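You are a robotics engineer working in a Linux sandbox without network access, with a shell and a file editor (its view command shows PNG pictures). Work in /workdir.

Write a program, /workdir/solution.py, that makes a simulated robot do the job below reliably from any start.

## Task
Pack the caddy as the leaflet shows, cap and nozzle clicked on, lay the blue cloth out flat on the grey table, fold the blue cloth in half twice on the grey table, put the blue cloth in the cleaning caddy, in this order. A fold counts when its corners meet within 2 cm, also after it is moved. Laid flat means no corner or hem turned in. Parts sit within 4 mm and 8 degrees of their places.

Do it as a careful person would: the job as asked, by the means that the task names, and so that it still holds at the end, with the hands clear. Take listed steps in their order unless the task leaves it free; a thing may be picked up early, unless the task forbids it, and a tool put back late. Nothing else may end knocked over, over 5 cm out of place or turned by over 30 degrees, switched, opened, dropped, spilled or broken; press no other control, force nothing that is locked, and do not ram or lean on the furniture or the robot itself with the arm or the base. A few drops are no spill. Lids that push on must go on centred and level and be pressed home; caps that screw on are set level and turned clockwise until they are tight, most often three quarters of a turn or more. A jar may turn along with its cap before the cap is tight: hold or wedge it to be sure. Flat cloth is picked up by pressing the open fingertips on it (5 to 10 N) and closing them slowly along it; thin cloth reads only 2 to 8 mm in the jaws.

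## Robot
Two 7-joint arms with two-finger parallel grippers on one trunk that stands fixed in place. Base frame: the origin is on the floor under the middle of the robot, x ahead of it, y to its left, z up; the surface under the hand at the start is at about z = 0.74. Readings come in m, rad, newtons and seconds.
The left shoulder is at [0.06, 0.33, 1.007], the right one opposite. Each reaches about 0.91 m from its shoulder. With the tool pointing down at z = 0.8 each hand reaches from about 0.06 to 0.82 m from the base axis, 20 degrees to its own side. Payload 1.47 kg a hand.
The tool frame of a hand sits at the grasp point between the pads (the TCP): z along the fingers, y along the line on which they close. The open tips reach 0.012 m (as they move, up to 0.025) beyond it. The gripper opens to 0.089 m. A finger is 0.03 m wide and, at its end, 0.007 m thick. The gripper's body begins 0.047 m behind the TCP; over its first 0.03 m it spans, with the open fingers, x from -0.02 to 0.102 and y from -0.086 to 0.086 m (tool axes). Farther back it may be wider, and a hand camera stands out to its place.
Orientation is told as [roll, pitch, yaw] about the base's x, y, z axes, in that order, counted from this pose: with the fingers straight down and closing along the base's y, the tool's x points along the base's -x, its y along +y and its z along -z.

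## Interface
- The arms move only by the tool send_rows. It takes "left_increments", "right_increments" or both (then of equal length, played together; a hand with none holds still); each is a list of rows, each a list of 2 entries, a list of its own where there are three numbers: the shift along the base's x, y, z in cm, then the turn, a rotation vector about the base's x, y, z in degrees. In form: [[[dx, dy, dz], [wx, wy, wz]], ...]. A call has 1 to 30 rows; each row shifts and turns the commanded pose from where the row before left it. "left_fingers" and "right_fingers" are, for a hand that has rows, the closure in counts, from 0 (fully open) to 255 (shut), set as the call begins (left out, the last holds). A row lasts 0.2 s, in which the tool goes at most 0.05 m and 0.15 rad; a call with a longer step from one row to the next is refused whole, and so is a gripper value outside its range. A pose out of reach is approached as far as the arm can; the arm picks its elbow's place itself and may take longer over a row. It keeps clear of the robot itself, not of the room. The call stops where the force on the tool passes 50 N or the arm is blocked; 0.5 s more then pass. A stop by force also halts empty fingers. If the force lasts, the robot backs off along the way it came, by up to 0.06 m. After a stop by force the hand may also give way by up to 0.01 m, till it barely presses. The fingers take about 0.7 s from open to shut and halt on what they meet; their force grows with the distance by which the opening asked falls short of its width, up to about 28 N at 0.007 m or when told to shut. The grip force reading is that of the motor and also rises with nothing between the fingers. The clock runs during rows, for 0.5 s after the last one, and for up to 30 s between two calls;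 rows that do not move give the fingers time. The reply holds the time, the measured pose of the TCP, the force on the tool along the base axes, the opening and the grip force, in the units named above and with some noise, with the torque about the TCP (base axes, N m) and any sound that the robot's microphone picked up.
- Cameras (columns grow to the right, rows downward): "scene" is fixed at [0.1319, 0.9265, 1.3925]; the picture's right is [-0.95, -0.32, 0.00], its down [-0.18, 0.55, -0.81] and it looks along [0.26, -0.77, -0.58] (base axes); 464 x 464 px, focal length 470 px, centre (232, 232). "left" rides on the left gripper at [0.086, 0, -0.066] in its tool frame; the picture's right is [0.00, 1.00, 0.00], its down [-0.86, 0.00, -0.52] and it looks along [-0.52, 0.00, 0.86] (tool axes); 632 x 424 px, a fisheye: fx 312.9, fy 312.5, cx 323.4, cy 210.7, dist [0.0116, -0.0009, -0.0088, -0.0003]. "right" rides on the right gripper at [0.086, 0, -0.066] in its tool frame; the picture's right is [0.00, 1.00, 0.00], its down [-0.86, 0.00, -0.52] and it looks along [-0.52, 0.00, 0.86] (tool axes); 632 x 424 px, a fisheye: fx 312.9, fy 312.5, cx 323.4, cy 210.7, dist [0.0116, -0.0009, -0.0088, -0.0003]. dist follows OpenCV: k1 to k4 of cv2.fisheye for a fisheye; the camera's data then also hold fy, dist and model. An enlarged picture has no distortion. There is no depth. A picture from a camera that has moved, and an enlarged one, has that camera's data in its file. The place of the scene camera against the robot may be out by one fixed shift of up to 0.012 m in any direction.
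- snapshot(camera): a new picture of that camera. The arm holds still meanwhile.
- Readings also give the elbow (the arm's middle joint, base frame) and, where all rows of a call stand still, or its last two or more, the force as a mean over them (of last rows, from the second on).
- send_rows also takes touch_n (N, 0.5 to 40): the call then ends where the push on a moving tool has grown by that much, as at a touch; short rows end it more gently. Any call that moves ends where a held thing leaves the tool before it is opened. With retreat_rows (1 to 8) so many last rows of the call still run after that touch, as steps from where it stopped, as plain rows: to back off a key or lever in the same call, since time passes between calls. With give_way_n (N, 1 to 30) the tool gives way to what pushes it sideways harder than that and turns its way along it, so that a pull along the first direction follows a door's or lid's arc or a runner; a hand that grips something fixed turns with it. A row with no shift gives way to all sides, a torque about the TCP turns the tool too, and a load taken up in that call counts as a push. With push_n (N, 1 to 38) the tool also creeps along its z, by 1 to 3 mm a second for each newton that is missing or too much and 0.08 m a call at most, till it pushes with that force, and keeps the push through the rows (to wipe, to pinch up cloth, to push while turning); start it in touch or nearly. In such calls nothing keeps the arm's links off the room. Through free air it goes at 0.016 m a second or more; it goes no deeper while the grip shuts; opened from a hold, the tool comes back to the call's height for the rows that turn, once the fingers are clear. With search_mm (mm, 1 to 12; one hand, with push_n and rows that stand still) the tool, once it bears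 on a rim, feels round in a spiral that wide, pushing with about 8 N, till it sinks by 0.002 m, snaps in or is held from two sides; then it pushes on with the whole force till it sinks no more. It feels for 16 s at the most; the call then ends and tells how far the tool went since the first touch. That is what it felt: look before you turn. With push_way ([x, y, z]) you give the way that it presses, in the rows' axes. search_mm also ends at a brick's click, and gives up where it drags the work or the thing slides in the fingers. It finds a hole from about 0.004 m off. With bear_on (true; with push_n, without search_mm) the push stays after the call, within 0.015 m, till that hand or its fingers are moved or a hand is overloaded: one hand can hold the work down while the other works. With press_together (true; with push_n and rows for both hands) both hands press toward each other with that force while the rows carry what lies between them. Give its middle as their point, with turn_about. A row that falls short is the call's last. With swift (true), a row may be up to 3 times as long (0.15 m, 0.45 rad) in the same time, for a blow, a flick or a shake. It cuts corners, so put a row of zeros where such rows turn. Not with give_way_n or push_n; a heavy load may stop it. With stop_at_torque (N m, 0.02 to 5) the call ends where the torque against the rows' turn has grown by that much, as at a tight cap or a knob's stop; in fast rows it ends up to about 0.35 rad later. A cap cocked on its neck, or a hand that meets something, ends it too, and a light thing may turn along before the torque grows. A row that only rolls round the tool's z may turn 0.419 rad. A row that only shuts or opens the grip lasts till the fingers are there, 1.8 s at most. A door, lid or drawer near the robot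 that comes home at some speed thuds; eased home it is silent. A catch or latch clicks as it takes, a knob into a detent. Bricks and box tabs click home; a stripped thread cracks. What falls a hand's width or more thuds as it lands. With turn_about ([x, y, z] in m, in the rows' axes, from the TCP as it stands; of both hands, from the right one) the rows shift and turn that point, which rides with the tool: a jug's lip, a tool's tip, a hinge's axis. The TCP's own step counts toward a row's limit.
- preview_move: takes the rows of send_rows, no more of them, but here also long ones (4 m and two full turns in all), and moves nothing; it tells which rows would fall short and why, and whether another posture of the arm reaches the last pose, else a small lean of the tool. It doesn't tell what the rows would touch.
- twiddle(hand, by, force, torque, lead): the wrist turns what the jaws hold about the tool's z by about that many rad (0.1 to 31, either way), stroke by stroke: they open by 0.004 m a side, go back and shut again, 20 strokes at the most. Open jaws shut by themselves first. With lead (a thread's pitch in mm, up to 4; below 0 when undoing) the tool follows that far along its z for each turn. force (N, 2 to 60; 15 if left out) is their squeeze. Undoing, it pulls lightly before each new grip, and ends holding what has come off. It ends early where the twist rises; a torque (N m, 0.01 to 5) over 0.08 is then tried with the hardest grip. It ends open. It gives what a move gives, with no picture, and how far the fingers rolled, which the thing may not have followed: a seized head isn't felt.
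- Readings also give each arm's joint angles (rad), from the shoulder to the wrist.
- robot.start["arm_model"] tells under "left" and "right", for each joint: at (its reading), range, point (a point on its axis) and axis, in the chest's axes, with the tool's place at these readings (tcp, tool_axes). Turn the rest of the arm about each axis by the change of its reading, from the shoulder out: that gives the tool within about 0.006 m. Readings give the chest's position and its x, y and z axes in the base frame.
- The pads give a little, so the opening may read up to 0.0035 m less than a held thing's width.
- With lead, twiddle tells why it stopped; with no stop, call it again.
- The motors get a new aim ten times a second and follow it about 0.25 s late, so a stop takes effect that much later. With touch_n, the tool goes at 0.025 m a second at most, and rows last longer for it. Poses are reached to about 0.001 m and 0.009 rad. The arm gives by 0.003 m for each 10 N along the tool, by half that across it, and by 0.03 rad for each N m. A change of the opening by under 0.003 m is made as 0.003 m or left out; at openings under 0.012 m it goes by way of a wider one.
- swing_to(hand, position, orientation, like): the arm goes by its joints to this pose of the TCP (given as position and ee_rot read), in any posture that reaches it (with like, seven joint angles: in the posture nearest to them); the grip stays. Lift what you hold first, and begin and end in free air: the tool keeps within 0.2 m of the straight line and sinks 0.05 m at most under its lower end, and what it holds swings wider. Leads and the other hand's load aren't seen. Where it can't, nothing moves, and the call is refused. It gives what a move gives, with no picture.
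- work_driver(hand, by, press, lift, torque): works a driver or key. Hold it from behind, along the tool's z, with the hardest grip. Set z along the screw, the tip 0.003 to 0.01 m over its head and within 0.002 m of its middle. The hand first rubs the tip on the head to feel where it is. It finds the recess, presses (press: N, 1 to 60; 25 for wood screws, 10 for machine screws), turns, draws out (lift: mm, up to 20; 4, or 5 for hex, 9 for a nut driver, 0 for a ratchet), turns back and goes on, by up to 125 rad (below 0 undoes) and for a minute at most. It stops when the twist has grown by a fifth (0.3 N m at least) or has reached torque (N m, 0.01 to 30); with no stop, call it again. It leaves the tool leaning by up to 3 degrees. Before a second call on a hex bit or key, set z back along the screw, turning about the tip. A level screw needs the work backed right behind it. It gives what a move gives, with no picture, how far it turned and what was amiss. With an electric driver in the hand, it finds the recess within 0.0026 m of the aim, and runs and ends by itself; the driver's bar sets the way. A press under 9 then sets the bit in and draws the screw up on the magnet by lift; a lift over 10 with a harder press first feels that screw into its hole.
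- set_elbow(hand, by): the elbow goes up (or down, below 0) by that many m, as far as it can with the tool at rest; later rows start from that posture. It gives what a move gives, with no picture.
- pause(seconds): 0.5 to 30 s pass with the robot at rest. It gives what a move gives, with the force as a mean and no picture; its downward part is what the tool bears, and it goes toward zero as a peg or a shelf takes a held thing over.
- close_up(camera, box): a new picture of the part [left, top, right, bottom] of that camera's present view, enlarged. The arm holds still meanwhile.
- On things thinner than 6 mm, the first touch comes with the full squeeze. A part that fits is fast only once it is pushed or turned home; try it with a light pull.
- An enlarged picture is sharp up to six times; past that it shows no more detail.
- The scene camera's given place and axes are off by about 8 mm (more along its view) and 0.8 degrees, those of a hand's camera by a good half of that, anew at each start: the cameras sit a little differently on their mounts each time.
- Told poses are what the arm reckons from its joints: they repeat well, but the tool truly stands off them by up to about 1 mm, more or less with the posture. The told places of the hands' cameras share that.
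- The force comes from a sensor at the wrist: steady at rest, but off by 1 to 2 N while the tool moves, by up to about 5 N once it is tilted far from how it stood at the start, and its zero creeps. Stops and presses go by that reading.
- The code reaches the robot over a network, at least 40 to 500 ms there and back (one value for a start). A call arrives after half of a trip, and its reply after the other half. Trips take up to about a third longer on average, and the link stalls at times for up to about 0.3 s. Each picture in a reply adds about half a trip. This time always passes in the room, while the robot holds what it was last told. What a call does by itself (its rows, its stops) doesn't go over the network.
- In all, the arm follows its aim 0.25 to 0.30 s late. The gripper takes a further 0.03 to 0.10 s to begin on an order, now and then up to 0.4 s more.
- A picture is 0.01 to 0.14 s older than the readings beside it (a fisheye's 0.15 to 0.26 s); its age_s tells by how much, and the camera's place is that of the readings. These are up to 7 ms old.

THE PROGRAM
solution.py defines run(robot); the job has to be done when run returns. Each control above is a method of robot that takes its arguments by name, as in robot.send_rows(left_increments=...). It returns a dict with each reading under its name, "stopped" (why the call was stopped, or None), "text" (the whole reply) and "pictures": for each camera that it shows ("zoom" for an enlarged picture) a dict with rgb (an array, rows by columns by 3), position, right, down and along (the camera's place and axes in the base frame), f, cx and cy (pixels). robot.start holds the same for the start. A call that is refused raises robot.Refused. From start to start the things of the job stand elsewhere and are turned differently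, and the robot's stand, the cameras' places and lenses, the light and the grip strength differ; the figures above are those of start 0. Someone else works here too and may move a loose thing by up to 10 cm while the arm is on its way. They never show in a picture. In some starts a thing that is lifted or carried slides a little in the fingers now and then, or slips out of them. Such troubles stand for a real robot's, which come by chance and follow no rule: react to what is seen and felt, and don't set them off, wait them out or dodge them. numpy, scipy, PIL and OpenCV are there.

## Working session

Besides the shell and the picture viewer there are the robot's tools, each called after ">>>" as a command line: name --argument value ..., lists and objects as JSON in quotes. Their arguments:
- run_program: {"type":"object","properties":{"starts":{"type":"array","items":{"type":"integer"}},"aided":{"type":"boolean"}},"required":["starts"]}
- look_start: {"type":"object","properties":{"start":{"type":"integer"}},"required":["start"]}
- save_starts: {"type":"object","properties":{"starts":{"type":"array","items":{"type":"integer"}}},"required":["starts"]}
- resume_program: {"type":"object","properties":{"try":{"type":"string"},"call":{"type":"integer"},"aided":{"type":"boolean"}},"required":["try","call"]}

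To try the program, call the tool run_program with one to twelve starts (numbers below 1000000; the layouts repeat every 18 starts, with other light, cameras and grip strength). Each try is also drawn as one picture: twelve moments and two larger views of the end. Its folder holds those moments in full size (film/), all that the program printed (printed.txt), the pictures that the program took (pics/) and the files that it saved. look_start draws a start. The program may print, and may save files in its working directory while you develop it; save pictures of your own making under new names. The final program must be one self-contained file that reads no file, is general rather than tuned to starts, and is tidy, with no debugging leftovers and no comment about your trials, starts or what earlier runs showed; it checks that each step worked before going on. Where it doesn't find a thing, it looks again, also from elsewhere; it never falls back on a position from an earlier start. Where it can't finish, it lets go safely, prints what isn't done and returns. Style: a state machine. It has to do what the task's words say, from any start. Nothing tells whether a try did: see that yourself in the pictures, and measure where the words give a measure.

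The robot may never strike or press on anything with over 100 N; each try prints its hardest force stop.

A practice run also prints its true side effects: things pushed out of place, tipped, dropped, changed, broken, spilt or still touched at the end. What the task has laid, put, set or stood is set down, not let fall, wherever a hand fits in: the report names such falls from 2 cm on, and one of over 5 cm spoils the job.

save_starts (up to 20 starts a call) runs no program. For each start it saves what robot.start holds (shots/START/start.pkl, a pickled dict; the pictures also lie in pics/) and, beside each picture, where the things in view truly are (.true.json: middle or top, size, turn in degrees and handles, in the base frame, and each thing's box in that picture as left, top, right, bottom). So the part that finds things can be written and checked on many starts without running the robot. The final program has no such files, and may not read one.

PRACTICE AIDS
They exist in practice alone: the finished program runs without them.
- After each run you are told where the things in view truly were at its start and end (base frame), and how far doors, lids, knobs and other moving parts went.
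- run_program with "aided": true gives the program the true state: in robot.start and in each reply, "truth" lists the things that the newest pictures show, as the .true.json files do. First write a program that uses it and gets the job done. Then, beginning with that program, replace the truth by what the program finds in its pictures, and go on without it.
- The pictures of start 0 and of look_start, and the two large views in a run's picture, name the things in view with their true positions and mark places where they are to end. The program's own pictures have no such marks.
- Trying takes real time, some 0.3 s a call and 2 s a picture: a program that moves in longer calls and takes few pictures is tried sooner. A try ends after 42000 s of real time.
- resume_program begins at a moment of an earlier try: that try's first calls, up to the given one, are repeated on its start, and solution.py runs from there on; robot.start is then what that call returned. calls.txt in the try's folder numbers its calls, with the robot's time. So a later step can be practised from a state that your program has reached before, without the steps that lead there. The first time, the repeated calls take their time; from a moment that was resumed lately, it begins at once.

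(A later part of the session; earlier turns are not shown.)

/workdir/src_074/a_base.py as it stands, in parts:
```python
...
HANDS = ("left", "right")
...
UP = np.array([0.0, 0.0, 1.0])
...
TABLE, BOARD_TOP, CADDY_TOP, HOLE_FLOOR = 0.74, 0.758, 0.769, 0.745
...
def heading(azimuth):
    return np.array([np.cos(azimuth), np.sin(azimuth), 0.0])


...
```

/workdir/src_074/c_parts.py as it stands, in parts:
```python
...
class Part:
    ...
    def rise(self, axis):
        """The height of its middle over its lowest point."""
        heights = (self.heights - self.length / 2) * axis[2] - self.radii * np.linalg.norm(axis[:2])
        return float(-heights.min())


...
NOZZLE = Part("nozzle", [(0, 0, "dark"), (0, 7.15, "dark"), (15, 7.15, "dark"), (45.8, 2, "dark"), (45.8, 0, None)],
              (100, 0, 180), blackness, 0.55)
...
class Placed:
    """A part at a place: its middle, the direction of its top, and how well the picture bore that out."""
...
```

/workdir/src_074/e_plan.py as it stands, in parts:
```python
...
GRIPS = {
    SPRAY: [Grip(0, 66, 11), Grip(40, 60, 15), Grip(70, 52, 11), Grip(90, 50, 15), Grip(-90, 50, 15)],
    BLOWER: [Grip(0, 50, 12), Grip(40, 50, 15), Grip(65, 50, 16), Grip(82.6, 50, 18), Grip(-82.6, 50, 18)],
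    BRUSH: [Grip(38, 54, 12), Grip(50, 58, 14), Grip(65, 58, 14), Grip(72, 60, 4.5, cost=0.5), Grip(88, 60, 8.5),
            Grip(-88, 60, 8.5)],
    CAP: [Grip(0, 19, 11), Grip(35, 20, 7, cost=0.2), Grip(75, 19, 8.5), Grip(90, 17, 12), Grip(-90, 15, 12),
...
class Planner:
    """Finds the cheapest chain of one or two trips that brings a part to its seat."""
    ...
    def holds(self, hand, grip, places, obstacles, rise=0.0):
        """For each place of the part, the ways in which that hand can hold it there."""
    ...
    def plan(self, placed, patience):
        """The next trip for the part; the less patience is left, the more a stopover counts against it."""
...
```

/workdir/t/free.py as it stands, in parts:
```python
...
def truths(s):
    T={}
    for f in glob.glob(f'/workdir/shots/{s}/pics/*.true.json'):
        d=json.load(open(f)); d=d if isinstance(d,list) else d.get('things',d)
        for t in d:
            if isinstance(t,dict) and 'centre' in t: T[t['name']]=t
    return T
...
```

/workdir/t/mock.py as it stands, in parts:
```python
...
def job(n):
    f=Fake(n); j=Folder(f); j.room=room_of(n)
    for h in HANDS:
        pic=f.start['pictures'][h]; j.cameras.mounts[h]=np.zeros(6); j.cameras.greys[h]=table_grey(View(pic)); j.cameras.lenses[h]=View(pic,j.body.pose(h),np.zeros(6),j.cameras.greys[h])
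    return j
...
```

View /workdir/runs/074_start366/film.png

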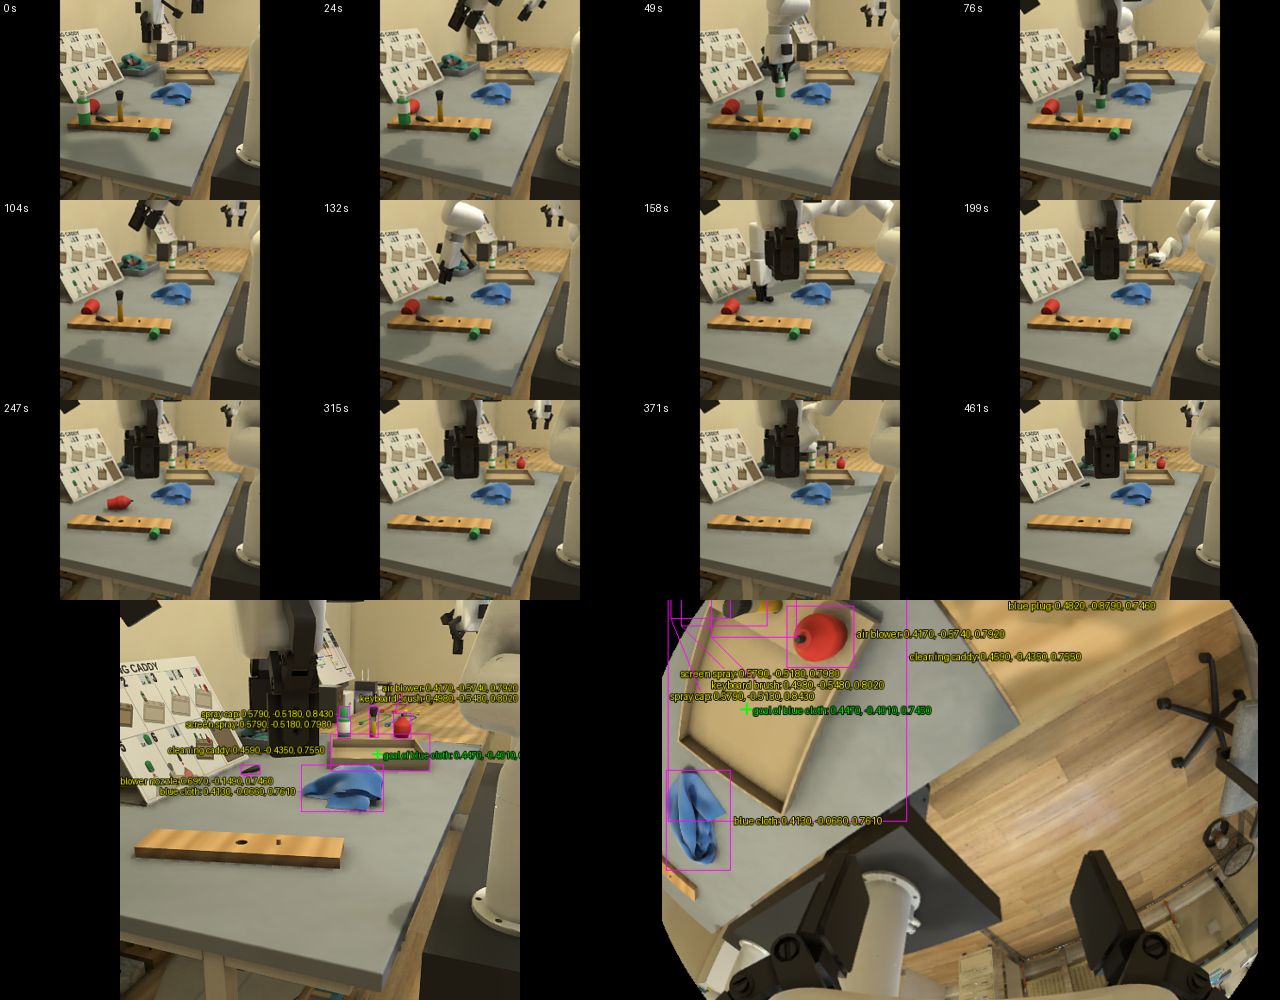

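```bash
cd /workdir && sed -n 140,610p src/g_pack.py
```

```text
        """Pushes against one of the board's long sides with the shut fingers of the left hand, at the best of those
        places along it."""
        board, arm, ways = self.room.slabs[BOARD], self.body.arms["left"], list(product(costs, (1, -1)))
        p = np.array([at_height(board.place([side * 0.064, along, 0]), TABLE + 0.032) for along, _ in ways])
        R = np.array([tool_axes(board.yaw + flip * np.pi / 2) for _, flip in ways])
        clear = Obstacles(self.room.heights()).clearance(p, R, np.concatenate(hand_shape(0, 0)), 0.0025) > 0
        best = np.argmax(np.minimum(arm.slack(arm.postures(p, R)), 0.3) + clear - [costs[along] for along, _ in ways])
        p, R, push = p[best], R[best], -side * heading(board.yaw)
        self.park("right")
        if not self.travel({"left": (p + 0.035 * UP, R)}, gaps={"left": 0}):
            return
        if not self.body.move("left", p, R, step=0.005, touch_n=4)["stopped"]:
            self.body.move("left", p + distance * push, R, step=0.005, touch_n=15)
        self.go({"left": [(p, R), (p + 0.06 * UP, R)]})

    def see_parts(self, view):
        """Notes where the loose parts are, and gives all their sightings. A standing brush hardly shows from above,
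        so the board's hole counts as a sighting of it, to be checked from close by like any other."""
        found = [matches[0] for matches in sightings(set(PARTS) - self.room.packed, view, self.room)]
        if BOARD in self.room.slabs and not self.attempts["carry the brush"]:
            in_hole = at_height(self.room.slabs[BOARD].centre, HOLE_FLOOR + BRUSH.length / 2)
            found.append(Placed(BRUSH, in_hole, UP, 0.48))
        for placed in sorted(found, key=lambda placed: merit(placed) - self.room.doubt(placed)):
            if merit(placed) - self.room.doubt(placed) > 0.3:
                self.room.parts[placed.part] = placed
        return found


# ---------------------------------------------------------------- packing the caddy

STEM_PROBES = 0.0012 * np.array([(0, 0), (-2, 0), (2, 0), (-1, 1.7), (1, -1.7), (-1, -1.7), (1, 1.7), (-4, 0), (4, 0),
                                 (-6, 0), (6, 0), (-3, 1.7), (-3, -1.7), (3, 1.7), (3, -1.7), (-8, 0), (8, 0)])


class Packer(Worker):
    """The states that take the five parts to their places, in the leaflet's order."""

    def __init__(self, robot):
        super().__init__(robot)
        self.part = self.trip = self.held = self.last_seen = None
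        self.failed, self.false_leads, self.clicked = [], [], False

    def look_round(self):
        """Learns how the cameras sit and finds the caddy, the board, the parts and the cloth."""
        self.travel({hand: overhead(0.57, 0.22 * side) for hand, side in SIDE.items()}, gaps=BOTH_OPEN)
        far = {hand: self.cameras.calibrate(hand) for hand in HANDS}
        self.travel({"left": overhead(*LOOKOUTS[0]), "right": overhead(*LOOKOUTS[3])})
        near = {hand: self.cameras.look(hand) for hand in HANDS}
        for slab, hand in ((CADDY, "right"), (BOARD, "left")):
            any(self.see_slab(slab, view) for view in (near[hand], far[hand], far[other(hand)]))
        for view in (*near.values(), *far.values()):
            self.room.see_cloth(view)
        self.see_parts(far["left"])
        self.see_parts(near["left"])
        return self.next_part if CADDY in self.room.slabs else self.find_caddy

    def find_caddy(self):
        x, y = LOOKOUTS[(2 + self.attempt("find the caddy", 6)) % len(LOOKOUTS)]
        return self.next_part if self.see_slab(CADDY, self.look_down_on(x, y)) else self.find_caddy

    def next_part(self):
        part = next((part for part in PARTS if part not in self.room.packed), None)
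        if part is not self.part:
            self.part, self.last_seen, self.failed, self.false_leads = part, self.room.parts.get(part), [], []
        if part is None:
            return self.after_packing
        return self.reach_for_part if part is SPRAY and part in self.room.parts else self.find_part

    def note_place(self, placed):
        self.room.parts[self.part] = self.last_seen = placed

    def find_part(self):
        """Looks from above, first near where the part was last seen and then from elsewhere. A lead that has come to
        nothing counts for less, and for nearly nothing if it is far from there."""
        near = np.array(LOOKOUTS[0]) if self.last_seen is None else self.last_seen.centre[:2]
        self.attempt(f"find the {self.part.name}", 14)

        def astray(placed):
            return min(np.linalg.norm(placed.centre[:2] - near), 0.3)

        def promise(placed):
            misled = sum(np.linalg.norm((placed.centre - lead)[:2]) < 0.025 for lead in self.false_leads)
            return merit(placed) - (0.15 + astray(placed)) * misled

        for x, y in sorted(LOOKOUTS, key=lambda lookout: np.linalg.norm(lookout - near)):
            view = self.look_down_on(x, y)
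            self.see_slab(BOARD if y > 0 else CADDY, view)
            self.room.see_cloth(view)
            leads = [placed for placed in self.see_parts(view) if placed.part is self.part and promise(placed) > 0.33]
            if leads:
                self.room.parts[self.part] = max(leads, key=lambda placed: promise(placed) - 1.3 * astray(placed))
                return self.reach_for_part
        self.false_leads = []
        return self.find_part

    def see_seated(self, view):
        """The part at its place in the caddy, if that is what the picture shows."""
        self.confirm_slab(CADDY, view, seat_of(self.part, self.room).cover(view))
        seen = fit_outline(seat_of(self.part, self.room), view, np.eye(3) / 0.003, np.eye(3)[:2] / 0.02,
                           floor=CADDY_TOP + 0.003)
        return seen if seen.score > 0.4 and self.is_seated(seen) else None

    def see_part(self, hand, expected):
        """The exact place of the part, looked for where it should be and then in the whole view."""
        def promise(place):
            placed, rough_score = place
            return placed.score + 1.5 * rough_score - 2.5 * min(np.linalg.norm(placed.centre - expected.centre), 0.1)

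        for points in (expected.rings(), None):
            view = self.cameras.look(hand, points, 0.025)
            if np.linalg.norm(expected.centre - seat_of(self.part, self.room).centre) < 0.045:
                seen = self.see_seated(view)
                if seen is not None:
                    return seen
            rivals = {self.part, CAP} if self.part is SPRAY else {self.part}
            leads = [m for m in sightings(rivals, view, self.room, expected.centre) if m[0].part is self.part]
            leads = leads[:3] + [by_edges(expected, view, self.room)] * (points is not None)
            places = [(pin_down(matches, view, self.room), matches[0].score) for matches in leads if matches]
            best, _ = max(places, key=promise, default=(replace(expected, score=0.0), 0))
            if self.part is BRUSH:
                best = self.see_brush_askew(best, expected, view) or best
            if best.score > self.part.fair_fit:
                self.see_surroundings(view, best)
                return best if points is not None else replace(best, score=0.0)
        return None

    def see_brush_askew(self, best, expected, view):
        """The brush as it leans in the board's or the caddy's hole, unless the best fit has it upright in there."""
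        for slab, own in ((BOARD, np.zeros(3)), (CADDY, [*HOLES[BRUSH][:2], 0])):
            laid = self.room.slabs.get(slab)
            near = laid is not None and np.linalg.norm((laid.place(own) - expected.centre)[:2]) < 0.04
            if near and self.confirm_slab(slab, view, best.cover(view)):
                hole = self.room.slabs[slab].place(own)
                if best.score > BRUSH.fair_fit and best.tilt < 0.1 and np.linalg.norm((best.centre - hole)[:2]) < 0.005:
                    return None
                askew = askew_in(hole, BRUSH, view)
                return askew if askew.score > best.score - 0.03 and askew.tilt > 0.1 else None
        return None

    def see_surroundings(self, view, seen):
        """Sets right what a close view of a part shows of the board and of the other loose parts."""
        if BOARD in self.room.slabs:
            self.confirm_slab(BOARD, view, seen.cover(view))
        for part in set(self.room.parts) - self.room.packed - {seen.part}:
            if ruled_out(self.room.parts[part], view, seen):
                del self.room.parts[part]

    def plan(self):
        patience = 1 - min(self.attempts[f"move the {self.part.name} on"], 3) / 3
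        return Planner(self.body, self.room, self.part, self.failed).plan(self.room.parts[self.part], patience)

    def reach_for_part(self):
        """Brings a hand before the part and has a close look; goes on when the plan still holds after it."""
        self.attempt(f"reach the {self.part.name}", 22)
        expected, trip = self.room.parts[self.part], self.plan()
        if trip is None:
            hand = "left" if expected.centre[1] > 0 else "right"
            goal = self.viewpoint(hand, expected.centre)
        else:
            hand, goal = trip.hand, (stand_off(trip.pick.p, trip.pick.R), trip.pick.R)
        self.park(other(hand))
        if not self.travel({hand: goal}, gaps={hand: FULL_GAP}) and trip is not None:
            self.failed.append((hand, trip.pick.p, trip.pick.R))
            return self.reach_for_part
        seen = self.see_part(hand, expected)
        if seen is None:
            self.false_leads.append(expected.centre)
            self.failed += [(hand, trip.pick.p, trip.pick.R)] if trip else []
            return self.find_part
        self.note_place(seen)
        if seen.score:
            self.false_leads = [lead for lead in self.false_leads if np.linalg.norm((lead - seen.centre)[:2]) > 0.02]
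        if self.is_seated(seen):
            return self.note_packed
        self.trip = self.plan()
        if self.trip is None:
            return self.make_room if seen.score else self.reach_for_part
        pick = self.trip.pick
        is_before = self.trip.hand == hand and self.body.is_at(hand, stand_off(pick.p, pick.R), pick.R, 0.035)
        ready = seen.score and is_before
        return self.grasp_part if ready else self.reach_for_part

    def viewpoint(self, hand, point):
        """An easy pose from which the hand's camera has that point near the middle of its picture."""
        arm = self.body.arms[hand]
        R = np.array([tool_axes(azimuth, lean) for azimuth in np.arange(12) * np.pi / 6 for lean in (0.15, 0.5)])
        p = at_height(point, max(point[2], TABLE + 0.03)) - 0.12 * R[..., 2]
        q = arm.postures(p, R)
        effort = np.nan_to_num(np.abs(q - self.body.joints(hand)).sum(1))
        best = np.argmax(np.minimum(arm.slack(q), 0.4) - 0.02 * effort)
        return p[best], R[best]

    def make_room(self):
        """Pushes the board a little away from a part that lies too close to it for a finger."""
        placed, board = self.room.parts[self.part], self.room.slabs.get(BOARD)
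        self.attempt(f"get at the {self.part.name}", 3)
        beside = board is not None and (np.abs(board.own(placed.centre)[:2]) < BOARD.outline[2, :2] + 0.05).all()
        if not beside or placed.centre[2] - placed.part.rise(placed.axis) > TABLE + 0.006:
            return self.find_part
        x, y, _ = board.own(placed.centre)
        places = [y + way * (placed.part.length / 2 + apart) for way, apart in product((-1, 1), (0.025, 0.05))]
        self.push_board(np.sign(x), {along: abs(along - y) + 5 * along ** 2 for along in places}, 0.034)
        return self.find_part

    def is_seated(self, placed):
        seat = seat_of(placed.part, self.room)
        return np.linalg.norm(placed.centre - seat.centre) < 0.005 and angle(placed.axis, seat.axis) < 0.12

    def holds_part(self):
        width = self.trip.grip.width(self.part)
        return 0.7 * width < self.body.gap(self.trip.hand) < width + 0.003

    def grasp_part(self):
        hand, pick, placed = self.trip.hand, self.trip.pick, self.room.parts[self.part]
        self.attempt(f"pick up the {self.part.name}", 9)
        before = pick.p - 0.03 * pick.R[:, 2]
        self.go({hand: [(stand_off(pick.p, pick.R), pick.R), (before, None)]}, 0.015, pick.opening)
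        self.body.move(hand, pick.p, pick.R, step=0.005, touch_n=4)
        if self.body.is_at(hand, pick.p, pick.R, 0.0025):
            self.body.still([hand], 1, {hand: 0})
            if self.holds_part():
                p, R = self.body.pose(hand)
                self.held = Placed(self.part, (placed.centre - p) @ R * [1, 0, 1], unit(placed.axis @ R * [1, 0, 1]))
                return self.carry_part
        self.failed.append((hand, pick.p, pick.R))
        self.let_go(hand, pick.opening)
        return self.reach_for_part

    def let_go(self, hand, opening):
        p, R = self.body.pose(hand)
        self.body.still([hand], 1, {hand: opening})
        self.go({hand: [(p - 0.03 * R[:, 2], R), (stand_off(p, R, 0.01), R)]}, 0.015)

    def in_hand(self):
        p, R = self.body.pose(self.trip.hand)
        return Placed(self.part, p + R @ self.held.centre, R @ self.held.axis)

    def pose_for(self, target, R):
        """The tool pose, turned as little as may be from R, that has the held part at the target."""
        axis = R @ self.held.axis
        R = turn(unit(np.cross(axis, target.axis)) * angle(axis, target.axis)) @ R
        return target.centre - R @ self.held.centre, R

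    def carry_to(self, p, R):
        return self.travel({self.trip.hand: (p, R)}, self.held.rings(8).reshape(-1, 3), but=(self.part,))

    def carry_part(self):
        """Takes the part before its seat or over its stopover; a low hand first has a look at the seat from above."""
        trip, hand = self.trip, self.trip.hand
        self.attempt(f"carry the {self.part.name}", 14)
        if trip.final and is_low(trip.place.R):
            camera_side = azimuth_of(np.cross(UP, trip.place.R[:, 1]))
            R = np.array([tool_axes(camera_side, lean) for lean in (0.35, 0.1, -0.15, -0.35)])
            mouth, arm = trip.target.at(ENTRY[self.part]), self.body.arms[hand]
            p = mouth - R @ [0.05, 0, 0.12]
            steepest = np.minimum(arm.slack(arm.postures(p, R)), 0.08).argmax()
            arrived = self.carry_to(p[steepest], R[steepest])
            if arrived and self.holds_part() and not self.see_seat(self.cameras.look(hand, mouth, 0.075)):
                return self.find_seat
        target = seat_of(self.part, self.room) if trip.final else trip.target
        p, R = self.pose_for(target, trip.place.R)
        goal = stand_off(p, R, ENTRY[self.part] + 0.02) if trip.final else p + LOAD_HEADROOM * UP
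        arrived = self.holds_part() and self.carry_to(goal, R)
        if not self.holds_part():
            return self.part_dropped
        if not arrived:
            self.failed.append((hand, trip.place.p, trip.place.R))
            return self.replan_carry(well_held=not self.body.has_bumped(hand))
        return self.aim_part if trip.final else self.set_part_down

    def replan_carry(self, well_held=True):
        """Finds another end for the trip; a part that is badly held or won't go in is put down, to be taken afresh."""
        to_seat = well_held and self.attempts[f"seat the {self.part.name}"] % 3 != 2 and self.base_is_packed()
        trip = Planner(self.body, self.room, self.part, self.failed).onward(self.trip, to_seat)
        if trip is None:
            raise GiveUp(f"found nowhere to put the {self.part.name}")
        self.trip = trip
        return self.carry_part

    def base_is_packed(self):
        return self.part not in BASES or BASES[self.part][0] in self.room.packed

    def part_dropped(self):
        below = at_height(self.in_hand().centre, TABLE + self.part.radius)
        self.note_place(Placed(self.part, below, heading(0)))
        self.false_leads, self.held = [], None
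        return self.find_part

    def feel_down(self, hand, p, R):
        """Lowers the hand towards a pose till it meets something, and tells how far above the pose that was."""
        self.body.move(hand, p - 0.002 * UP, R, step=0.003, touch_n=3)
        return self.body.at(hand)[2] - p[2]

    def press(self, hand, force, rows, **options):
        """Bears down with that force, and notes the click of a part that goes home."""
        reply = self.body.still([hand], rows, push_n=force, push_way=[0, 0, -1], **options)
        self.clicked |= any(sound in reply["text"] for sound in ("snap", "click"))

    def set_part_down(self):
        hand, target = self.trip.hand, self.trip.target
        self.attempts[f"move the {self.part.name} on"] += 1
        p, R = self.pose_for(target, self.trip.place.R)
        landed = self.body.move(hand, p + 0.012 * UP, R, step=0.005, touch_n=7)["stopped"]
        if not landed and self.feel_down(hand, p, R) < -0.0015:
            self.press(hand, 2, 2)
        self.release()
        return self.reach_for_part if self.base_is_packed() else self.next_part

    def release(self):
        self.note_place(self.in_hand())
        self.held = None
        self.let_go(self.trip.hand, self.trip.place.opening)

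    def see_held(self, view):
        """Finds how the part sits in the fingers by now: it can only have slid and turned along the pads."""
        seen = fit_held(self.in_hand(), view)
        if seen.score > 0.45:
            p, R = view.tool
            self.held = Placed(self.part, (seen.centre - p) @ R * [1, 0, 1], seen.axis @ R)
        return seen

    def see_seat(self, view):
        """Finds the caddy, or the bottle that takes the part, where it was expected."""
        in_place = self.confirm_slab(CADDY, view, self.in_hand().cover(view))
        if self.part not in BASES:
            return in_place
        base = fit_outline(self.room.parts[BASES[self.part][0]], view, UP[None] / 0.0005, np.eye(3)[:2] / 0.01,
                           floor=CADDY_TOP + 0.003, hidden=self.in_hand().cover(view))
        if base.score > 0.5:
            self.room.parts[base.part] = base
        return base.score > 0.5 or in_place and shows_shoulder(base, view)

    def aim_part(self):
        """Looks at the part in the hand and at its seat, which may have been moved meanwhile."""
        hand, seat = self.trip.hand, seat_of(self.part, self.room)
        view = self.cameras.look(hand, np.concatenate([seat.rings(), self.in_hand().rings()]), 0.035)
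        if self.see_held(view).score < 0.3 and self.part is CAP and wrong_way_round(self.in_hand(), view):
            return self.replan_carry(well_held=False)
        return self.seat_part if is_low(view.tool[1]) or self.see_seat(view) else self.find_seat

    def find_seat(self):
        """Looks for the caddy from high up, past the held part; a bottle that has left it is no longer packed."""
        hand, tries = self.trip.hand, self.attempt(f"see where the {self.part.name} goes", 6)
        x, y = self.room.slabs[CADDY].centre[:2] + [-0.09, 0.07 * SIDE[hand] * (1 - tries % 2)]
        self.carry_to(*overhead(x, y, 1.2))
        view = self.cameras.look(hand)
        base, hidden = BASES[self.part][0] if self.part in BASES else None, self.in_hand().cover(view)
        found = self.see_slab(CADDY, view, hidden) or self.confirm_slab(CADDY, view, hidden)
        if found and base and not shows_shoulder(self.room.parts[base], view):
            self.room.packed.discard(base)
        return self.replan_carry if self.holds_part() else self.part_dropped

    def seat_part(self):
        """Feels the part into its place, searching round where it lands on the rim, and presses a push fit home."""
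        hand, seat, entry = self.trip.hand, seat_of(self.part, self.room), ENTRY[self.part]
        tries, pushed_on = self.attempt(f"seat the {self.part.name}", 7), self.part in BASES
        p, R = self.pose_for(seat, self.trip.place.R)
        above = p + (entry + 0.008) * UP
        self.go({hand: [(above + 0.008 * UP, R), (above, None), (above, None)]}, 0.02)
        if not self.holds_part():
            return self.part_dropped

        def on_rim():
            return not self.clicked and self.body.at(hand)[2] - p[2] > 0.7 * entry

        self.clicked = False
        if self.part is NOZZLE:
            met = self.find_stem(hand, p, R)
        else:
            met = self.feel_down(hand, p, R) > -0.0012 or not pushed_on
        if met and self.part is NOZZLE:
            self.push_home(hand)
        if met and (on_rim() or self.part is NOZZLE and not self.clicked):
            self.press(hand, 36 if pushed_on else 8, 3, search_mm=5)
        if met and pushed_on:
            self.push_home(hand)
        elif met and self.body.at(hand)[2] - p[2] > 0.0015:
            self.press(hand, 5, 2)
        if not met or on_rim():
            self.body.move(hand, above + 0.015 * UP, R, step=0.01)
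            self.failed += [(hand, self.trip.place.p, self.trip.place.R)] * (tries > 1)
            return self.find_seat
        self.release()
        return self.check_seat

    def find_stem(self, hand, p, R):
        """Touches down round the aim till the nozzle sinks deeper at some places than at others, and leaves it at the
        middle of those: only there is its mouth over the stem. Pushed anywhere else, it would tip in the fingers."""
        def touch(place):
            z = p[2] + max(ENTRY[NOZZLE], *heights) + 0.004
            self.go({hand: [(at_height(self.body.at(hand), z), R), (at_height(place, z), R)]})
            return self.feel_down(hand, place, R)

        forward = unit(at_height(R[:, 2] + 0.1 * R[:, 0], 0))
        todo = list(p + STEM_PROBES @ [forward, np.cross(UP, forward)])
        places, heights = [], []
        while todo and np.ptp(heights or 0) < 0.0012:
            place = todo.pop(0)
            height = touch(place) if heights else self.feel_down(hand, place, R)
            if height > 0.004:
                places, heights = places + [place], heights + [height]
            elif heights:
                todo = [other_place for other_place in todo if np.linalg.norm(other_place - place) > 0.007]
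            else:
                return False
        deep = np.array(places)[np.array(heights) <= max(min(heights), max(heights) - 0.0009)]
        return np.allclose(deep, place) or touch(deep.mean(0)) > 0.004

    def push_home(self, hand):
        """Pushes hard unless the part has clicked already, and takes the load off again."""
        if not self.clicked:
            self.press(hand, 37, 6)
        if self.body.force(hand)[2] > 5:
            self.press(hand, 2, 2)

    def check_seat(self):
        """Looks whether the part is in its place; for a push fit it is the click that counts."""
        hand, seat = self.trip.hand, seat_of(self.part, self.room)
        self.body.still([hand], 1, {hand: FULL_GAP})
        seen = self.see_seated(self.cameras.look(hand, seat.rings(), 0.04))
        if seen is None and self.part not in BASES:
            return self.reach_for_part
        self.room.parts[self.part] = seen or seat_of(self.part, self.room)
        return self.note_packed

    def note_packed(self):
        if self.part in BASES and not self.clicked:
            return self.press_home
        self.room.packed.add(self.part)
        self.clicked = False
        return self.next_part

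    def press_home(self):
        """Sets a part that hasn't clicked yet upright between the pads, from two sides, and presses on its top."""
        hand, seat, arm = "right", seat_of(self.part, self.room), self.body.arms["right"]
        self.attempt(f"click the {self.part.name} on", 4)
        R = np.array([tool_axes(azimuth) for azimuth in np.arange(12) * np.pi / 6])
        width = 2 * self.part.radius
        p = seat.at(0.006) + tip_length(width) * UP
        slack = arm.slack(arm.postures(np.array([p] * 12), R))
        best = np.argmax(np.min([np.roll(slack, by) for by in range(4)], axis=0))
        self.park("left")
        self.body.move(hand, self.body.at(hand) + 0.02 * UP)
        if not self.travel({hand: (p + 0.06 * UP, R[best])}, gaps={hand: FULL_GAP}):
            return self.reach_for_part
        for turned, last in ((R[best], False), (R[best - 3], True)):
            self.body.move(hand, p + 0.06 * UP, turned)
            if not self.body.move(hand, p + 0.004 * UP, turned, step=0.005, touch_n=4)["stopped"]:
                self.body.still([hand], 1, {hand: 0})
            is_there = abs(self.body.gap(hand) - width) < 0.004
            if is_there and last:
                self.press(hand, 18, 3)
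                self.press(hand, 2, 2)
            self.let_go(hand, FULL_GAP)
            if not is_there:
                return self.find_base
        p = seat.at(self.part.length) + tip_length(0) * UP + 0.0035 * turned[:, 1] * (self.part is NOZZLE)
        self.body.move(hand, p + 0.025 * UP, gap=0, step=0.002)
        if self.feel_down(hand, p - 0.003 * UP, turned) > 0:
            self.push_home(hand)
            self.clicked |= abs(self.body.at(hand)[2] - p[2]) < 0.0015
        self.body.move(hand, p + 0.04 * UP, turned, step=0.02)
        self.trip = replace(self.trip, hand=hand)
        return self.check_seat

    def find_base(self):
        """The fingers didn't find the part on its bottle: either the caddy has been moved, or the part has come off."""
        before = seat_of(self.part, self.room).centre
        self.see_slab(CADDY, self.look_down_on(*before[:2]))
        moved = np.linalg.norm(seat_of(self.part, self.room).centre - before) > 0.005
        return self.press_home if moved else self.find_part
```

```bash
cd /workdir && python3 t/vu.py 4 330 074_start366:148,150,153,159,161,163,165,173
```

```text
(no output)
```

View /workdir/v/a.png

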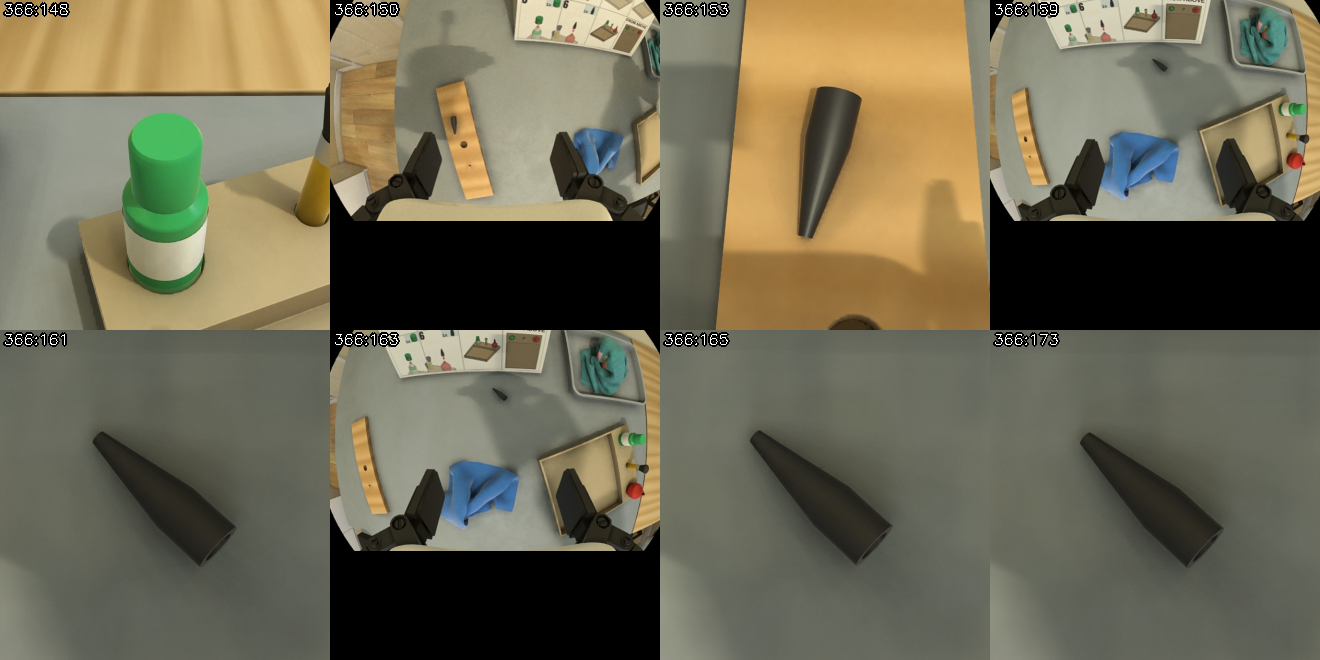

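```bash
cd /workdir && cat src/e_plan.py; sed -n '/^class Room/,/^def hand_shape/p' src/d_room.py
```

```text
# ---------------------------------------------------------------- how to carry a part

STAND_OFF = 0.065
ENTRY = {SPRAY: 0.024, BRUSH: 0.024, BLOWER: 0.024, CAP: 0.024, NOZZLE: 0.01}
BASES = {CAP: (SPRAY, 0.083), NOZZLE: (BLOWER, 0.085)}


class Grip:
    """A way to hold a part: the angle of its top from the back of the hand towards the camera (degrees), the height
    on the part that lies between the pads, how far behind the tips and towards the camera that is (mm), and a cost."""

    def __init__(self, slant, height, depth, shift=0.0, cost=0.0):
        self.slant, self.cost = np.radians(slant), cost
        self.height, self.depth, self.shift = height / 1000, depth / 1000, shift / 1000

    def width(self, part):
        """The part's greatest width between the pads."""
        beyond = np.linspace(0, part.length, 50) - self.height
        behind = self.depth + beyond * np.cos(self.slant)
        between = (np.abs(self.shift + beyond * np.sin(self.slant)) < 0.015) & (behind > 0) & (behind < 0.038)
        return 2 * max(part.radius_at(self.height + by) for by in beyond[between])

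    def poses(self, placed):
        """Tool poses all round the part that hold it so, with the jaws closing nearly level."""
        axis = placed.axis
        first = unit(np.cross(axis, UP if abs(axis[2]) < 0.95 else heading(0)))
        turns = np.arange(24)[:, None] * np.pi / 12
        y = np.cos(turns) * first + np.sin(turns) * np.cross(axis, first)
        x = np.sin(self.slant) * axis + np.cos(self.slant) * np.cross(axis, y)
        R = np.dstack([x, y, np.cross(x, y)])
        R = R[(np.abs(y[:, 2]) < 0.3) & (R[:, 2, 2] < 0.2) & (x[:, 2] > -0.8)]
        return placed.at(self.height) - R @ [self.shift, 0, tip_length(self.width(placed.part)) - self.depth], R


GRIPS = {
    SPRAY: [Grip(0, 66, 11), Grip(40, 60, 15), Grip(70, 52, 11), Grip(90, 50, 15), Grip(-90, 50, 15)],
    BLOWER: [Grip(0, 50, 12), Grip(40, 50, 15), Grip(65, 50, 16), Grip(82.6, 50, 18), Grip(-82.6, 50, 18)],
    BRUSH: [Grip(38, 54, 12), Grip(50, 58, 14), Grip(65, 58, 14), Grip(72, 60, 4.5, cost=0.5), Grip(88, 60, 8.5),
            Grip(-88, 60, 8.5)],
    CAP: [Grip(0, 19, 11), Grip(35, 20, 7, cost=0.2), Grip(75, 19, 8.5), Grip(90, 17, 12), Grip(-90, 15, 12),
          Grip(160, 12, 9, -5), Grip(-110, 14, 7, -3), Grip(180, 13, 13), Grip(90, 28, 12, cost=0.4),
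          Grip(90, 2, 12, cost=0.4), Grip(-90, 28, 12, cost=0.4), Grip(-90, 2, 12, cost=0.4)],
    NOZZLE: [Grip(-45, 13, 4.6, -10.4), Grip(100, 12, 6.5), Grip(-100, 12, 6.5), Grip(0, 12, 8),
             Grip(100, 0, 8.5, cost=0.3), Grip(-100, 0, 8.5, cost=0.3), Grip(-60, 11, 5.9, -11.6, 0.2),
             Grip(100, 32, 3.2, cost=0.6), Grip(-100, 32, 3.2, cost=0.6), Grip(150, 9, 4.6, -10.4, 0.6)]}


@dataclass
class Hold:
    """A hand at a part: its pose, its joints, how wide it can open there, and what speaks against it."""
    p: np.ndarray
    R: np.ndarray
    q: np.ndarray
    opening: float
    cost: float


@dataclass
class Transfer:
    """One trip of a part: to its seat, or to a free spot where the other hand or another grip takes over."""
    hand: str
    grip: Grip
    pick: Hold
    place: Hold
    target: Placed
    final: bool
    cost: float


def seat_of(part, room):
    """Where the part belongs."""
    if part in BASES:
        base, height = room.parts[BASES[part][0]], BASES[part][1]
        return Placed(part, base.at(height + part.length / 2), base.axis)
    hole = room.slabs[CADDY].place([*HOLES[part][:2], 0])
    return Placed(part, at_height(hole, HOLE_FLOOR + part.length / 2), UP)


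def stand_off(p, R, rise=0.0):
    return p - STAND_OFF * R[..., 2] + rise * UP


class Planner:
    """Finds the cheapest chain of one or two trips that brings a part to its seat."""

    def __init__(self, body, room, part, failed=()):
        self.body, self.part, self.failed = body, part, failed
        lying = room.parts[part]
        bed = max(lying.centre[2] - part.rise(lying.axis), TABLE + 0.003) if room.on_cloth(lying.centre) else None
        self.heights = room.heights((part,), max(0.74, lying.centre[0] + 0.07), bed)
        self.obstacles = Obstacles(self.heights)
        self.at_seat = Obstacles(room.heights(but=(part, BASES[part][0]))) if part in BASES else self.obstacles
        self.seat = seat_of(part, room)
        self.seats = {(hand, grip): self.holds(hand, grip, [self.seat], self.at_seat, ENTRY[part])[0]
                      for hand, grip in product(HANDS, GRIPS[part])}

    def holds(self, hand, grip, places, obstacles, rise=0.0):
        """For each place of the part, the ways in which that hand can hold it there."""
        poses = [grip.poses(placed) for placed in places]
        owner = np.repeat(np.arange(len(places)), [len(p) for p, _ in poses])
        p, R = (np.concatenate(column) for column in zip(*poses))
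        arm, width, found = self.body.arms[hand], grip.width(self.part), [[] for _ in places]
        (fingers, rest), (wide, wide_rest) = (hand_shape(width, width + extra) for extra in (0.009, 0.02))
        wrists, opposite = p - 0.25 * R[..., 2], self.body.arms[other(hand)].shoulder
        keep = ((np.linalg.norm(wrists - arm.shoulder, axis=1) < 0.73) & (np.hypot(*(wrists - opposite).T[:2]) > 0.25)
                & ((wrists[:, 0] > 0.17) | (np.abs(wrists[:, 1]) > 0.5)))
        p, R, owner = p[keep], R[keep], owner[keep]
        short = np.maximum(-obstacles.clearance(p, R, fingers, 0.0025), 0) / np.maximum(-R[:, 2, 2], 0.01)
        p = p - (short + 0.001 * (short > 0))[:, None] * R[..., 2]
        keep = (short < 0.55 * grip.depth - 0.001) & (obstacles.clearance(p, R, rest, 0.008) > 0.004)
        p, R, owner, short = p[keep], R[keep], owner[keep], short[keep]
        q, back = arm.postures(p, R), stand_off(p, R, rise)
        slack = np.minimum(arm.slack(q), arm.slack(arm.postures(back, R)))
        height = np.minimum(obstacles.arm_clearance(arm, q), obstacles.clearance(p, R, wide_rest, 0.02) + 0.01)
        roomy = (obstacles.clearance(p, R, wide, 0.008) > -0.0005) & (obstacles.clearance(p, R, wide_rest, 0.008) > 0)
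        cost = (3 * np.clip(0.3 - slack, 0, 1) + 15 * np.clip(0.04 - height, 0, 0.04) + 0.5 * ~roomy
                + 0.2 * np.arccos(np.clip(-R[:, 2, 2], -1, 1)) + 1.5 * np.abs(R[:, 2, 1])
                + 2.5 * np.clip(0.45 - q[:, 5], 0, 0.4) + 2 * short / grip.depth)
        for other_hand, place, turned in self.failed:
            alike = (np.linalg.norm(p - place, axis=1) < 0.03) & ((R * turned).sum((1, 2)) > 2.8)
            cost += 2.5 * alike * (other_hand == hand)
        for i in np.flatnonzero((slack > 0.03) & (obstacles.arm_clearance(arm, q) > 0)):
            found[owner[i]].append(Hold(p[i], R[i], q[i], width + (0.02 if roomy[i] else 0.009), cost[i]))
        return found

    def trip(self, hand, grip, picks, places, target, extra=0.0):
        now = self.body.joints(hand)
        trips = [Transfer(hand, grip, pick, place, target, target is self.seat, extra + grip.cost + pick.cost
                          + place.cost + 0.04 * (np.abs(pick.q - now).sum() + np.abs(pick.q - place.q).sum()))
                 for pick, place in product(picks, places)]
        return min(trips, key=lambda trip: trip.cost, default=None)

    def free_spots(self):
        """A few well spread places on the bare table between the arms, with a cost for being hemmed in."""
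        x, y = GRID[..., 0], GRID[..., 1]
        room = CELL * cv2.distanceTransform(np.uint8((self.heights < TABLE + 0.002) & (x > NEAR_EDGE)), cv2.DIST_L2, 5)
        merit = np.minimum(room, 0.1) - 0.15 * np.abs(y) - 0.2 * np.clip(x - 0.5, 0, 1)
        merit[(room < self.part.length / 2 + 0.015) | (x < NEAR_EDGE + 0.065) | (np.abs(y) > 0.3)] = -1
        spots = []
        while merit.max() > -1 and len(spots) < 10:
            cell = np.unravel_index(merit.argmax(), merit.shape)
            spots.append((GRID[cell], 6 * max(0.0, 0.09 - room[cell])))
            merit[np.linalg.norm(GRID - GRID[cell], axis=-1) < 0.06] = -1
        return spots

    def stopovers(self):
        """Ways to leave the part on the table, each with the cost of getting it from there to its seat."""
        tilts = [tilt for tilt in self.part.tilts if tilt < 3 and (tilt > 1 or self.part.radius > 0.013)]
        axes = [np.cos(tilt) * UP + np.sin(tilt) * heading(azimuth)
                for tilt in tilts for azimuth in (np.arange(12) * np.pi / 6 if tilt else (0.0,))]
        pairs = list(product(self.free_spots(), axes))
        places = [Placed(self.part, spot + self.part.rise(axis) * UP, axis) for (spot, _), axis in pairs]
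        costs = np.full(len(places), np.inf)
        for (hand, grip), seats in self.seats.items():
            for i, picks in enumerate(self.holds(hand, grip, places, self.obstacles) if seats and places else ()):
                best = [min(holds, key=lambda hold: hold.cost) for holds in (picks, seats) if holds]
                if picks:
                    onward = grip.cost + best[0].cost + best[1].cost + 0.04 * np.abs(best[0].q - best[1].q).sum()
                    costs[i] = min(costs[i], 0.6 + onward + pairs[i][0][1])
        return [(placed, cost) for placed, cost in zip(places, costs) if cost < np.inf]

    def plan(self, placed, patience):
        """The next trip for the part; the less patience is left, the more a stopover counts against it."""
        picks = {key: self.holds(*key, [placed], self.obstacles)[0] for key in self.seats}
        trips = [self.trip(*key, picks[key], self.seats[key], self.seat) for key in self.seats]
        if min((trip.cost for trip in trips if trip), default=np.inf) > 1.0:
            stopovers = self.stopovers()
            for key in (key for key in self.seats if picks[key] and stopovers):
                holds = self.holds(*key, [target for target, _ in stopovers], self.obstacles)
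                trips += [self.trip(*key, picks[key], places, target, cost + 2.0 * (1 - patience))
                          for places, (target, cost) in zip(holds, stopovers)]
        return min((trip for trip in trips if trip), key=lambda trip: trip.cost, default=None)

    def onward(self, trip, to_seat):
        """A new end for a trip whose part is in the hand already."""
        ends = [(self.seat, 0.0 if to_seat else 9.0, self.seats[trip.hand, trip.grip])]
        stopovers = self.stopovers()
        if stopovers:
            holds = self.holds(trip.hand, trip.grip, [target for target, _ in stopovers], self.obstacles)
            ends += [(*stopover, places) for stopover, places in zip(stopovers, holds)]
        here = replace(trip.pick, q=self.body.joints(trip.hand))
        trips = [self.trip(trip.hand, trip.grip, [here], places, target, cost) for target, cost, places in ends]
        return min((trip for trip in trips if trip), key=lambda trip: trip.cost, default=None)
class Room:
    """What stands on the table, as far as it has been seen, and how high it reaches."""

    def __init__(self, shoulders):
        self.slabs, self.parts, self.packed = {}, {}, set()
        self.cloth, self.cloth_top = np.zeros(GRID.shape[:2], bool), TABLE + 0.075
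        x, y = GRID[..., 0], GRID[..., 1]
        basket, desk = 0.1 * ((x > 0.69) & (y < -0.2)), 0.2 * ((x > 0.6) & (y < -0.7))
        robot = 0.33 * ((x < 0.03) & (np.abs(y) < 0.4))
        self.fixed = np.float32(TABLE + np.max([basket, desk, robot], axis=0))
        for shoulder in shoulders:
            paint(self.fixed, shoulder + 0.07 * SPOKES, 0.92)

    def lay(self, laid):
        """Notes a slab's new place; the packed parts go along with the caddy."""
        old = self.slabs.get(laid.slab)
        for part in self.packed if laid.slab is CADDY else ():
            placed = self.parts[part]
            shift = laid.place(old.own(placed.centre)) - placed.centre
            self.parts[part] = placed.moved(shift * [1, 1, 0], turn((laid.yaw - old.yaw) * UP))
        self.slabs[laid.slab] = laid

    def doubt(self, placed):
        """How much it counts against a sighting that it is far from where the part was last seen, or from the board."""
        known = self.parts.get(placed.part, self.slabs.get(BOARD))
        return 0.0 if known is None else 0.6 * min(np.linalg.norm((placed.centre - known.centre)[:2]), 0.4) ** 1.5

    def floors(self):
        """The height of the table and of the wooden things on it."""
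        image = np.full(GRID.shape[:2], TABLE, np.float32)
        for slab, laid in self.slabs.items():
            paint(image, laid.place(slab.outline), slab.top)
            for hollow in slab.pockets + [[x, y, 0] + radius * SPOKES for x, y, radius in slab.holes]:
                paint(image, laid.place(hollow), HOLE_FLOOR)
        return image

    def supports(self, point, radius):
        """The heights that a part near that point may rest at."""
        around = point + radius * np.linspace(0, 1, 7)[:, None, None] * SPOKES
        heights = {round(float(height), 3) for height in np.unique(look_up(self.floors(), around))}
        return sorted(heights | (set(np.arange(TABLE + 0.01, self.cloth_top, 0.02)) if self.on_cloth(point) else set()))

    def on_cloth(self, point):
        return look_up(self.cloth, point + 0.03 * SPOKES).mean() > 0.45

    def bears(self, placed, within):
        """Whether there is something at the right height under the part's weight."""
        foot = placed.centre[2] - placed.part.rise(placed.axis)
        weight = placed.at(placed.part.length * (0.35 if placed.part is NOZZLE else 0.5))
        if placed.part is BRUSH and placed.axis[2] > 0.9 and abs(foot - HOLE_FLOOR) > 0.003:
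            return False
        if placed.part is NOZZLE and abs(placed.tilt - PROPPED) < 0.05:
            return all(height in self.supports(placed.at(end), within)
                       for end, height in ((0, TABLE), (NOZZLE.length, BOARD_TOP)))
        return self.on_cloth(weight) or bool((np.abs(np.array(self.supports(weight, within)) - foot) < 0.003).any())

    def heights(self, but=(), leaflet_from=0.74, cloth_top=None):
        leaflet = TABLE + np.clip(1.4 * (GRID[..., 0] - leaflet_from), 0, 0.3) * (GRID[..., 1] < 0.27)
        inward = CELL * cv2.distanceTransform(np.uint8(self.cloth), cv2.DIST_L2, 5)
        cloth = np.minimum(TABLE + 0.004 * self.cloth + 1.5 * inward, cloth_top or self.cloth_top)
        image = np.float32(np.max([self.floors(), self.fixed, leaflet, cloth], axis=0))
        for slab, laid in self.slabs.items():
            if slab.pegs:
                paint(image, min(laid.place(slab.pegs), key=lambda peg: peg[0]) + 0.004 * SPOKES, slab.top + 0.009)
        for rings in (placed.rings() for part, placed in self.parts.items() if part not in but):
            for pair in zip(rings, rings[1:]):
                image = np.maximum(image, paint(np.zeros_like(image), np.array(pair), np.max(pair, axis=(0, 1))[2]))
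        return image

    def hides(self, view, but=None):
        """Where the packed parts stand in a picture."""
        covers = [self.parts[part].cover(view) for part in self.packed if part is not but]
        width = 2 * round(0.002 / view.grain(view.on_level(view.size / 2, TABLE))) + 1
        return cv2.dilate(np.uint8(np.any(covers + [0 * view.fingers], axis=0)), np.ones((width, width))) > 0

    def see_cloth(self, view):
        level = GRID + 0.015 * UP
        shown = view.sample(view.fingers, level) < 0.5
        blue = np.uint8(view.sample(view.coloured("blue") & view.on_table, level) > 0.5)
        self.cloth[shown] = cv2.morphologyEx(blue, cv2.MORPH_OPEN, np.ones((3, 3)))[shown] > 0


def box_points(xs, ys, zs, spacing):
    return np.array(list(product(*(np.linspace(a, b, int(abs(b - a) / spacing) + 2) for a, b in (xs, ys, zs)))))


def hand_shape(narrow, wide):
```

```bash
cd /workdir && cat > t/g6.py <<'E'
import sys
exec(open('/workdir/t/mock.py').read().split("if sys.argv[0]")[0])
j=job(6); j.part=NOZZLE; j.room.packed.discard(NOZZLE); t=NOZZLE.tilts; print(t)
tilt=[x for x in t if 1<x<2][0]
for az in range(0,360,30):
    ax=np.cos(tilt)*UP+np.sin(tilt)*heading(np.radians(az+20)); pl=Placed(NOZZLE,np.array([.697,-.149,TABLE+NOZZLE.rise(ax)]),ax); j.room.parts[NOZZLE]=pl
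    P=Planner(j.body,j.room,NOZZLE); picks={(h[0],i):len(P.holds(h,g,[pl],P.obstacles)[0]) for h in HANDS for i,g in enumerate(GRIPS[NOZZLE])}
    tr=P.plan(pl,1); print(az+20,None if tr is None else (tr.hand,tr.final,round(tr.cost,1)),{k:v for k,v in picks.items() if v})
for lay in range(18):
    T=truths(lay); print(lay,[(n[:9],np.round(T[n]['centre'],2).tolist(),np.round(T[n]['size'],2).tolist(),round(T[n]['yaw'])) for n in ('returns basket','caddy leaflet') if n in T])
E
python3 t/g6.py
```

```text
[1.7453 0.     3.1416]
20 None {}
50 ('right', True, np.float64(2.8)) {('r', 7): 1}
80 ('right', True, np.float64(2.0)) {('r', 1): 1, ('r', 7): 1}
110 ('right', True, np.float64(1.2)) {('l', 0): 1, ('l', 6): 1, ('r', 0): 1, ('r', 1): 1, ('r', 6): 1, ('r', 7): 1}
140 ('right', True, np.float64(1.0)) {('l', 0): 1, ('l', 6): 1, ('r', 0): 1, ('r', 6): 1, ('r', 7): 1}
170 ('right', True, np.float64(1.5)) {('r', 0): 1}
200 ('right', False, np.float64(4.5)) {('r', 4): 1}
230 ('right', False, np.float64(2.6)) {('r', 2): 1, ('r', 4): 1, ('r', 5): 2}
260 ('right', False, np.float64(2.0)) {('r', 2): 1, ('r', 5): 2, ('r', 8): 1}
290 ('right', False, np.float64(1.7)) {('l', 9): 1, ('r', 2): 1, ('r', 5): 2, ('r', 8): 1, ('r', 9): 1}
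320 ('right', False, np.float64(2.4)) {('r', 2): 1, ('r', 5): 2, ('r', 9): 1}
350 ('right', False, np.float64(3.2)) {('r', 4): 1, ('r', 5): 1, ('r', 9): 1}
0 []
1 []
2 []
3 []
4 []
5 []
6 []
7 [('returns b', [0.81, -0.5, 0.76], [0.3, 0.23, 0.04], -90)]
8 [('caddy lea', [0.85, -0.09, 0.87], [0.42, 0.19, 0.26], -86)]
9 []
10 []
11 []
12 []
13 [('caddy lea', [0.84, -0.11, 0.87], [0.42, 0.19, 0.26], -89)]
14 []
15 []
16 []
17 [('returns b', [0.81, -0.5, 0.76], [0.3, 0.23, 0.04], -90)]
```

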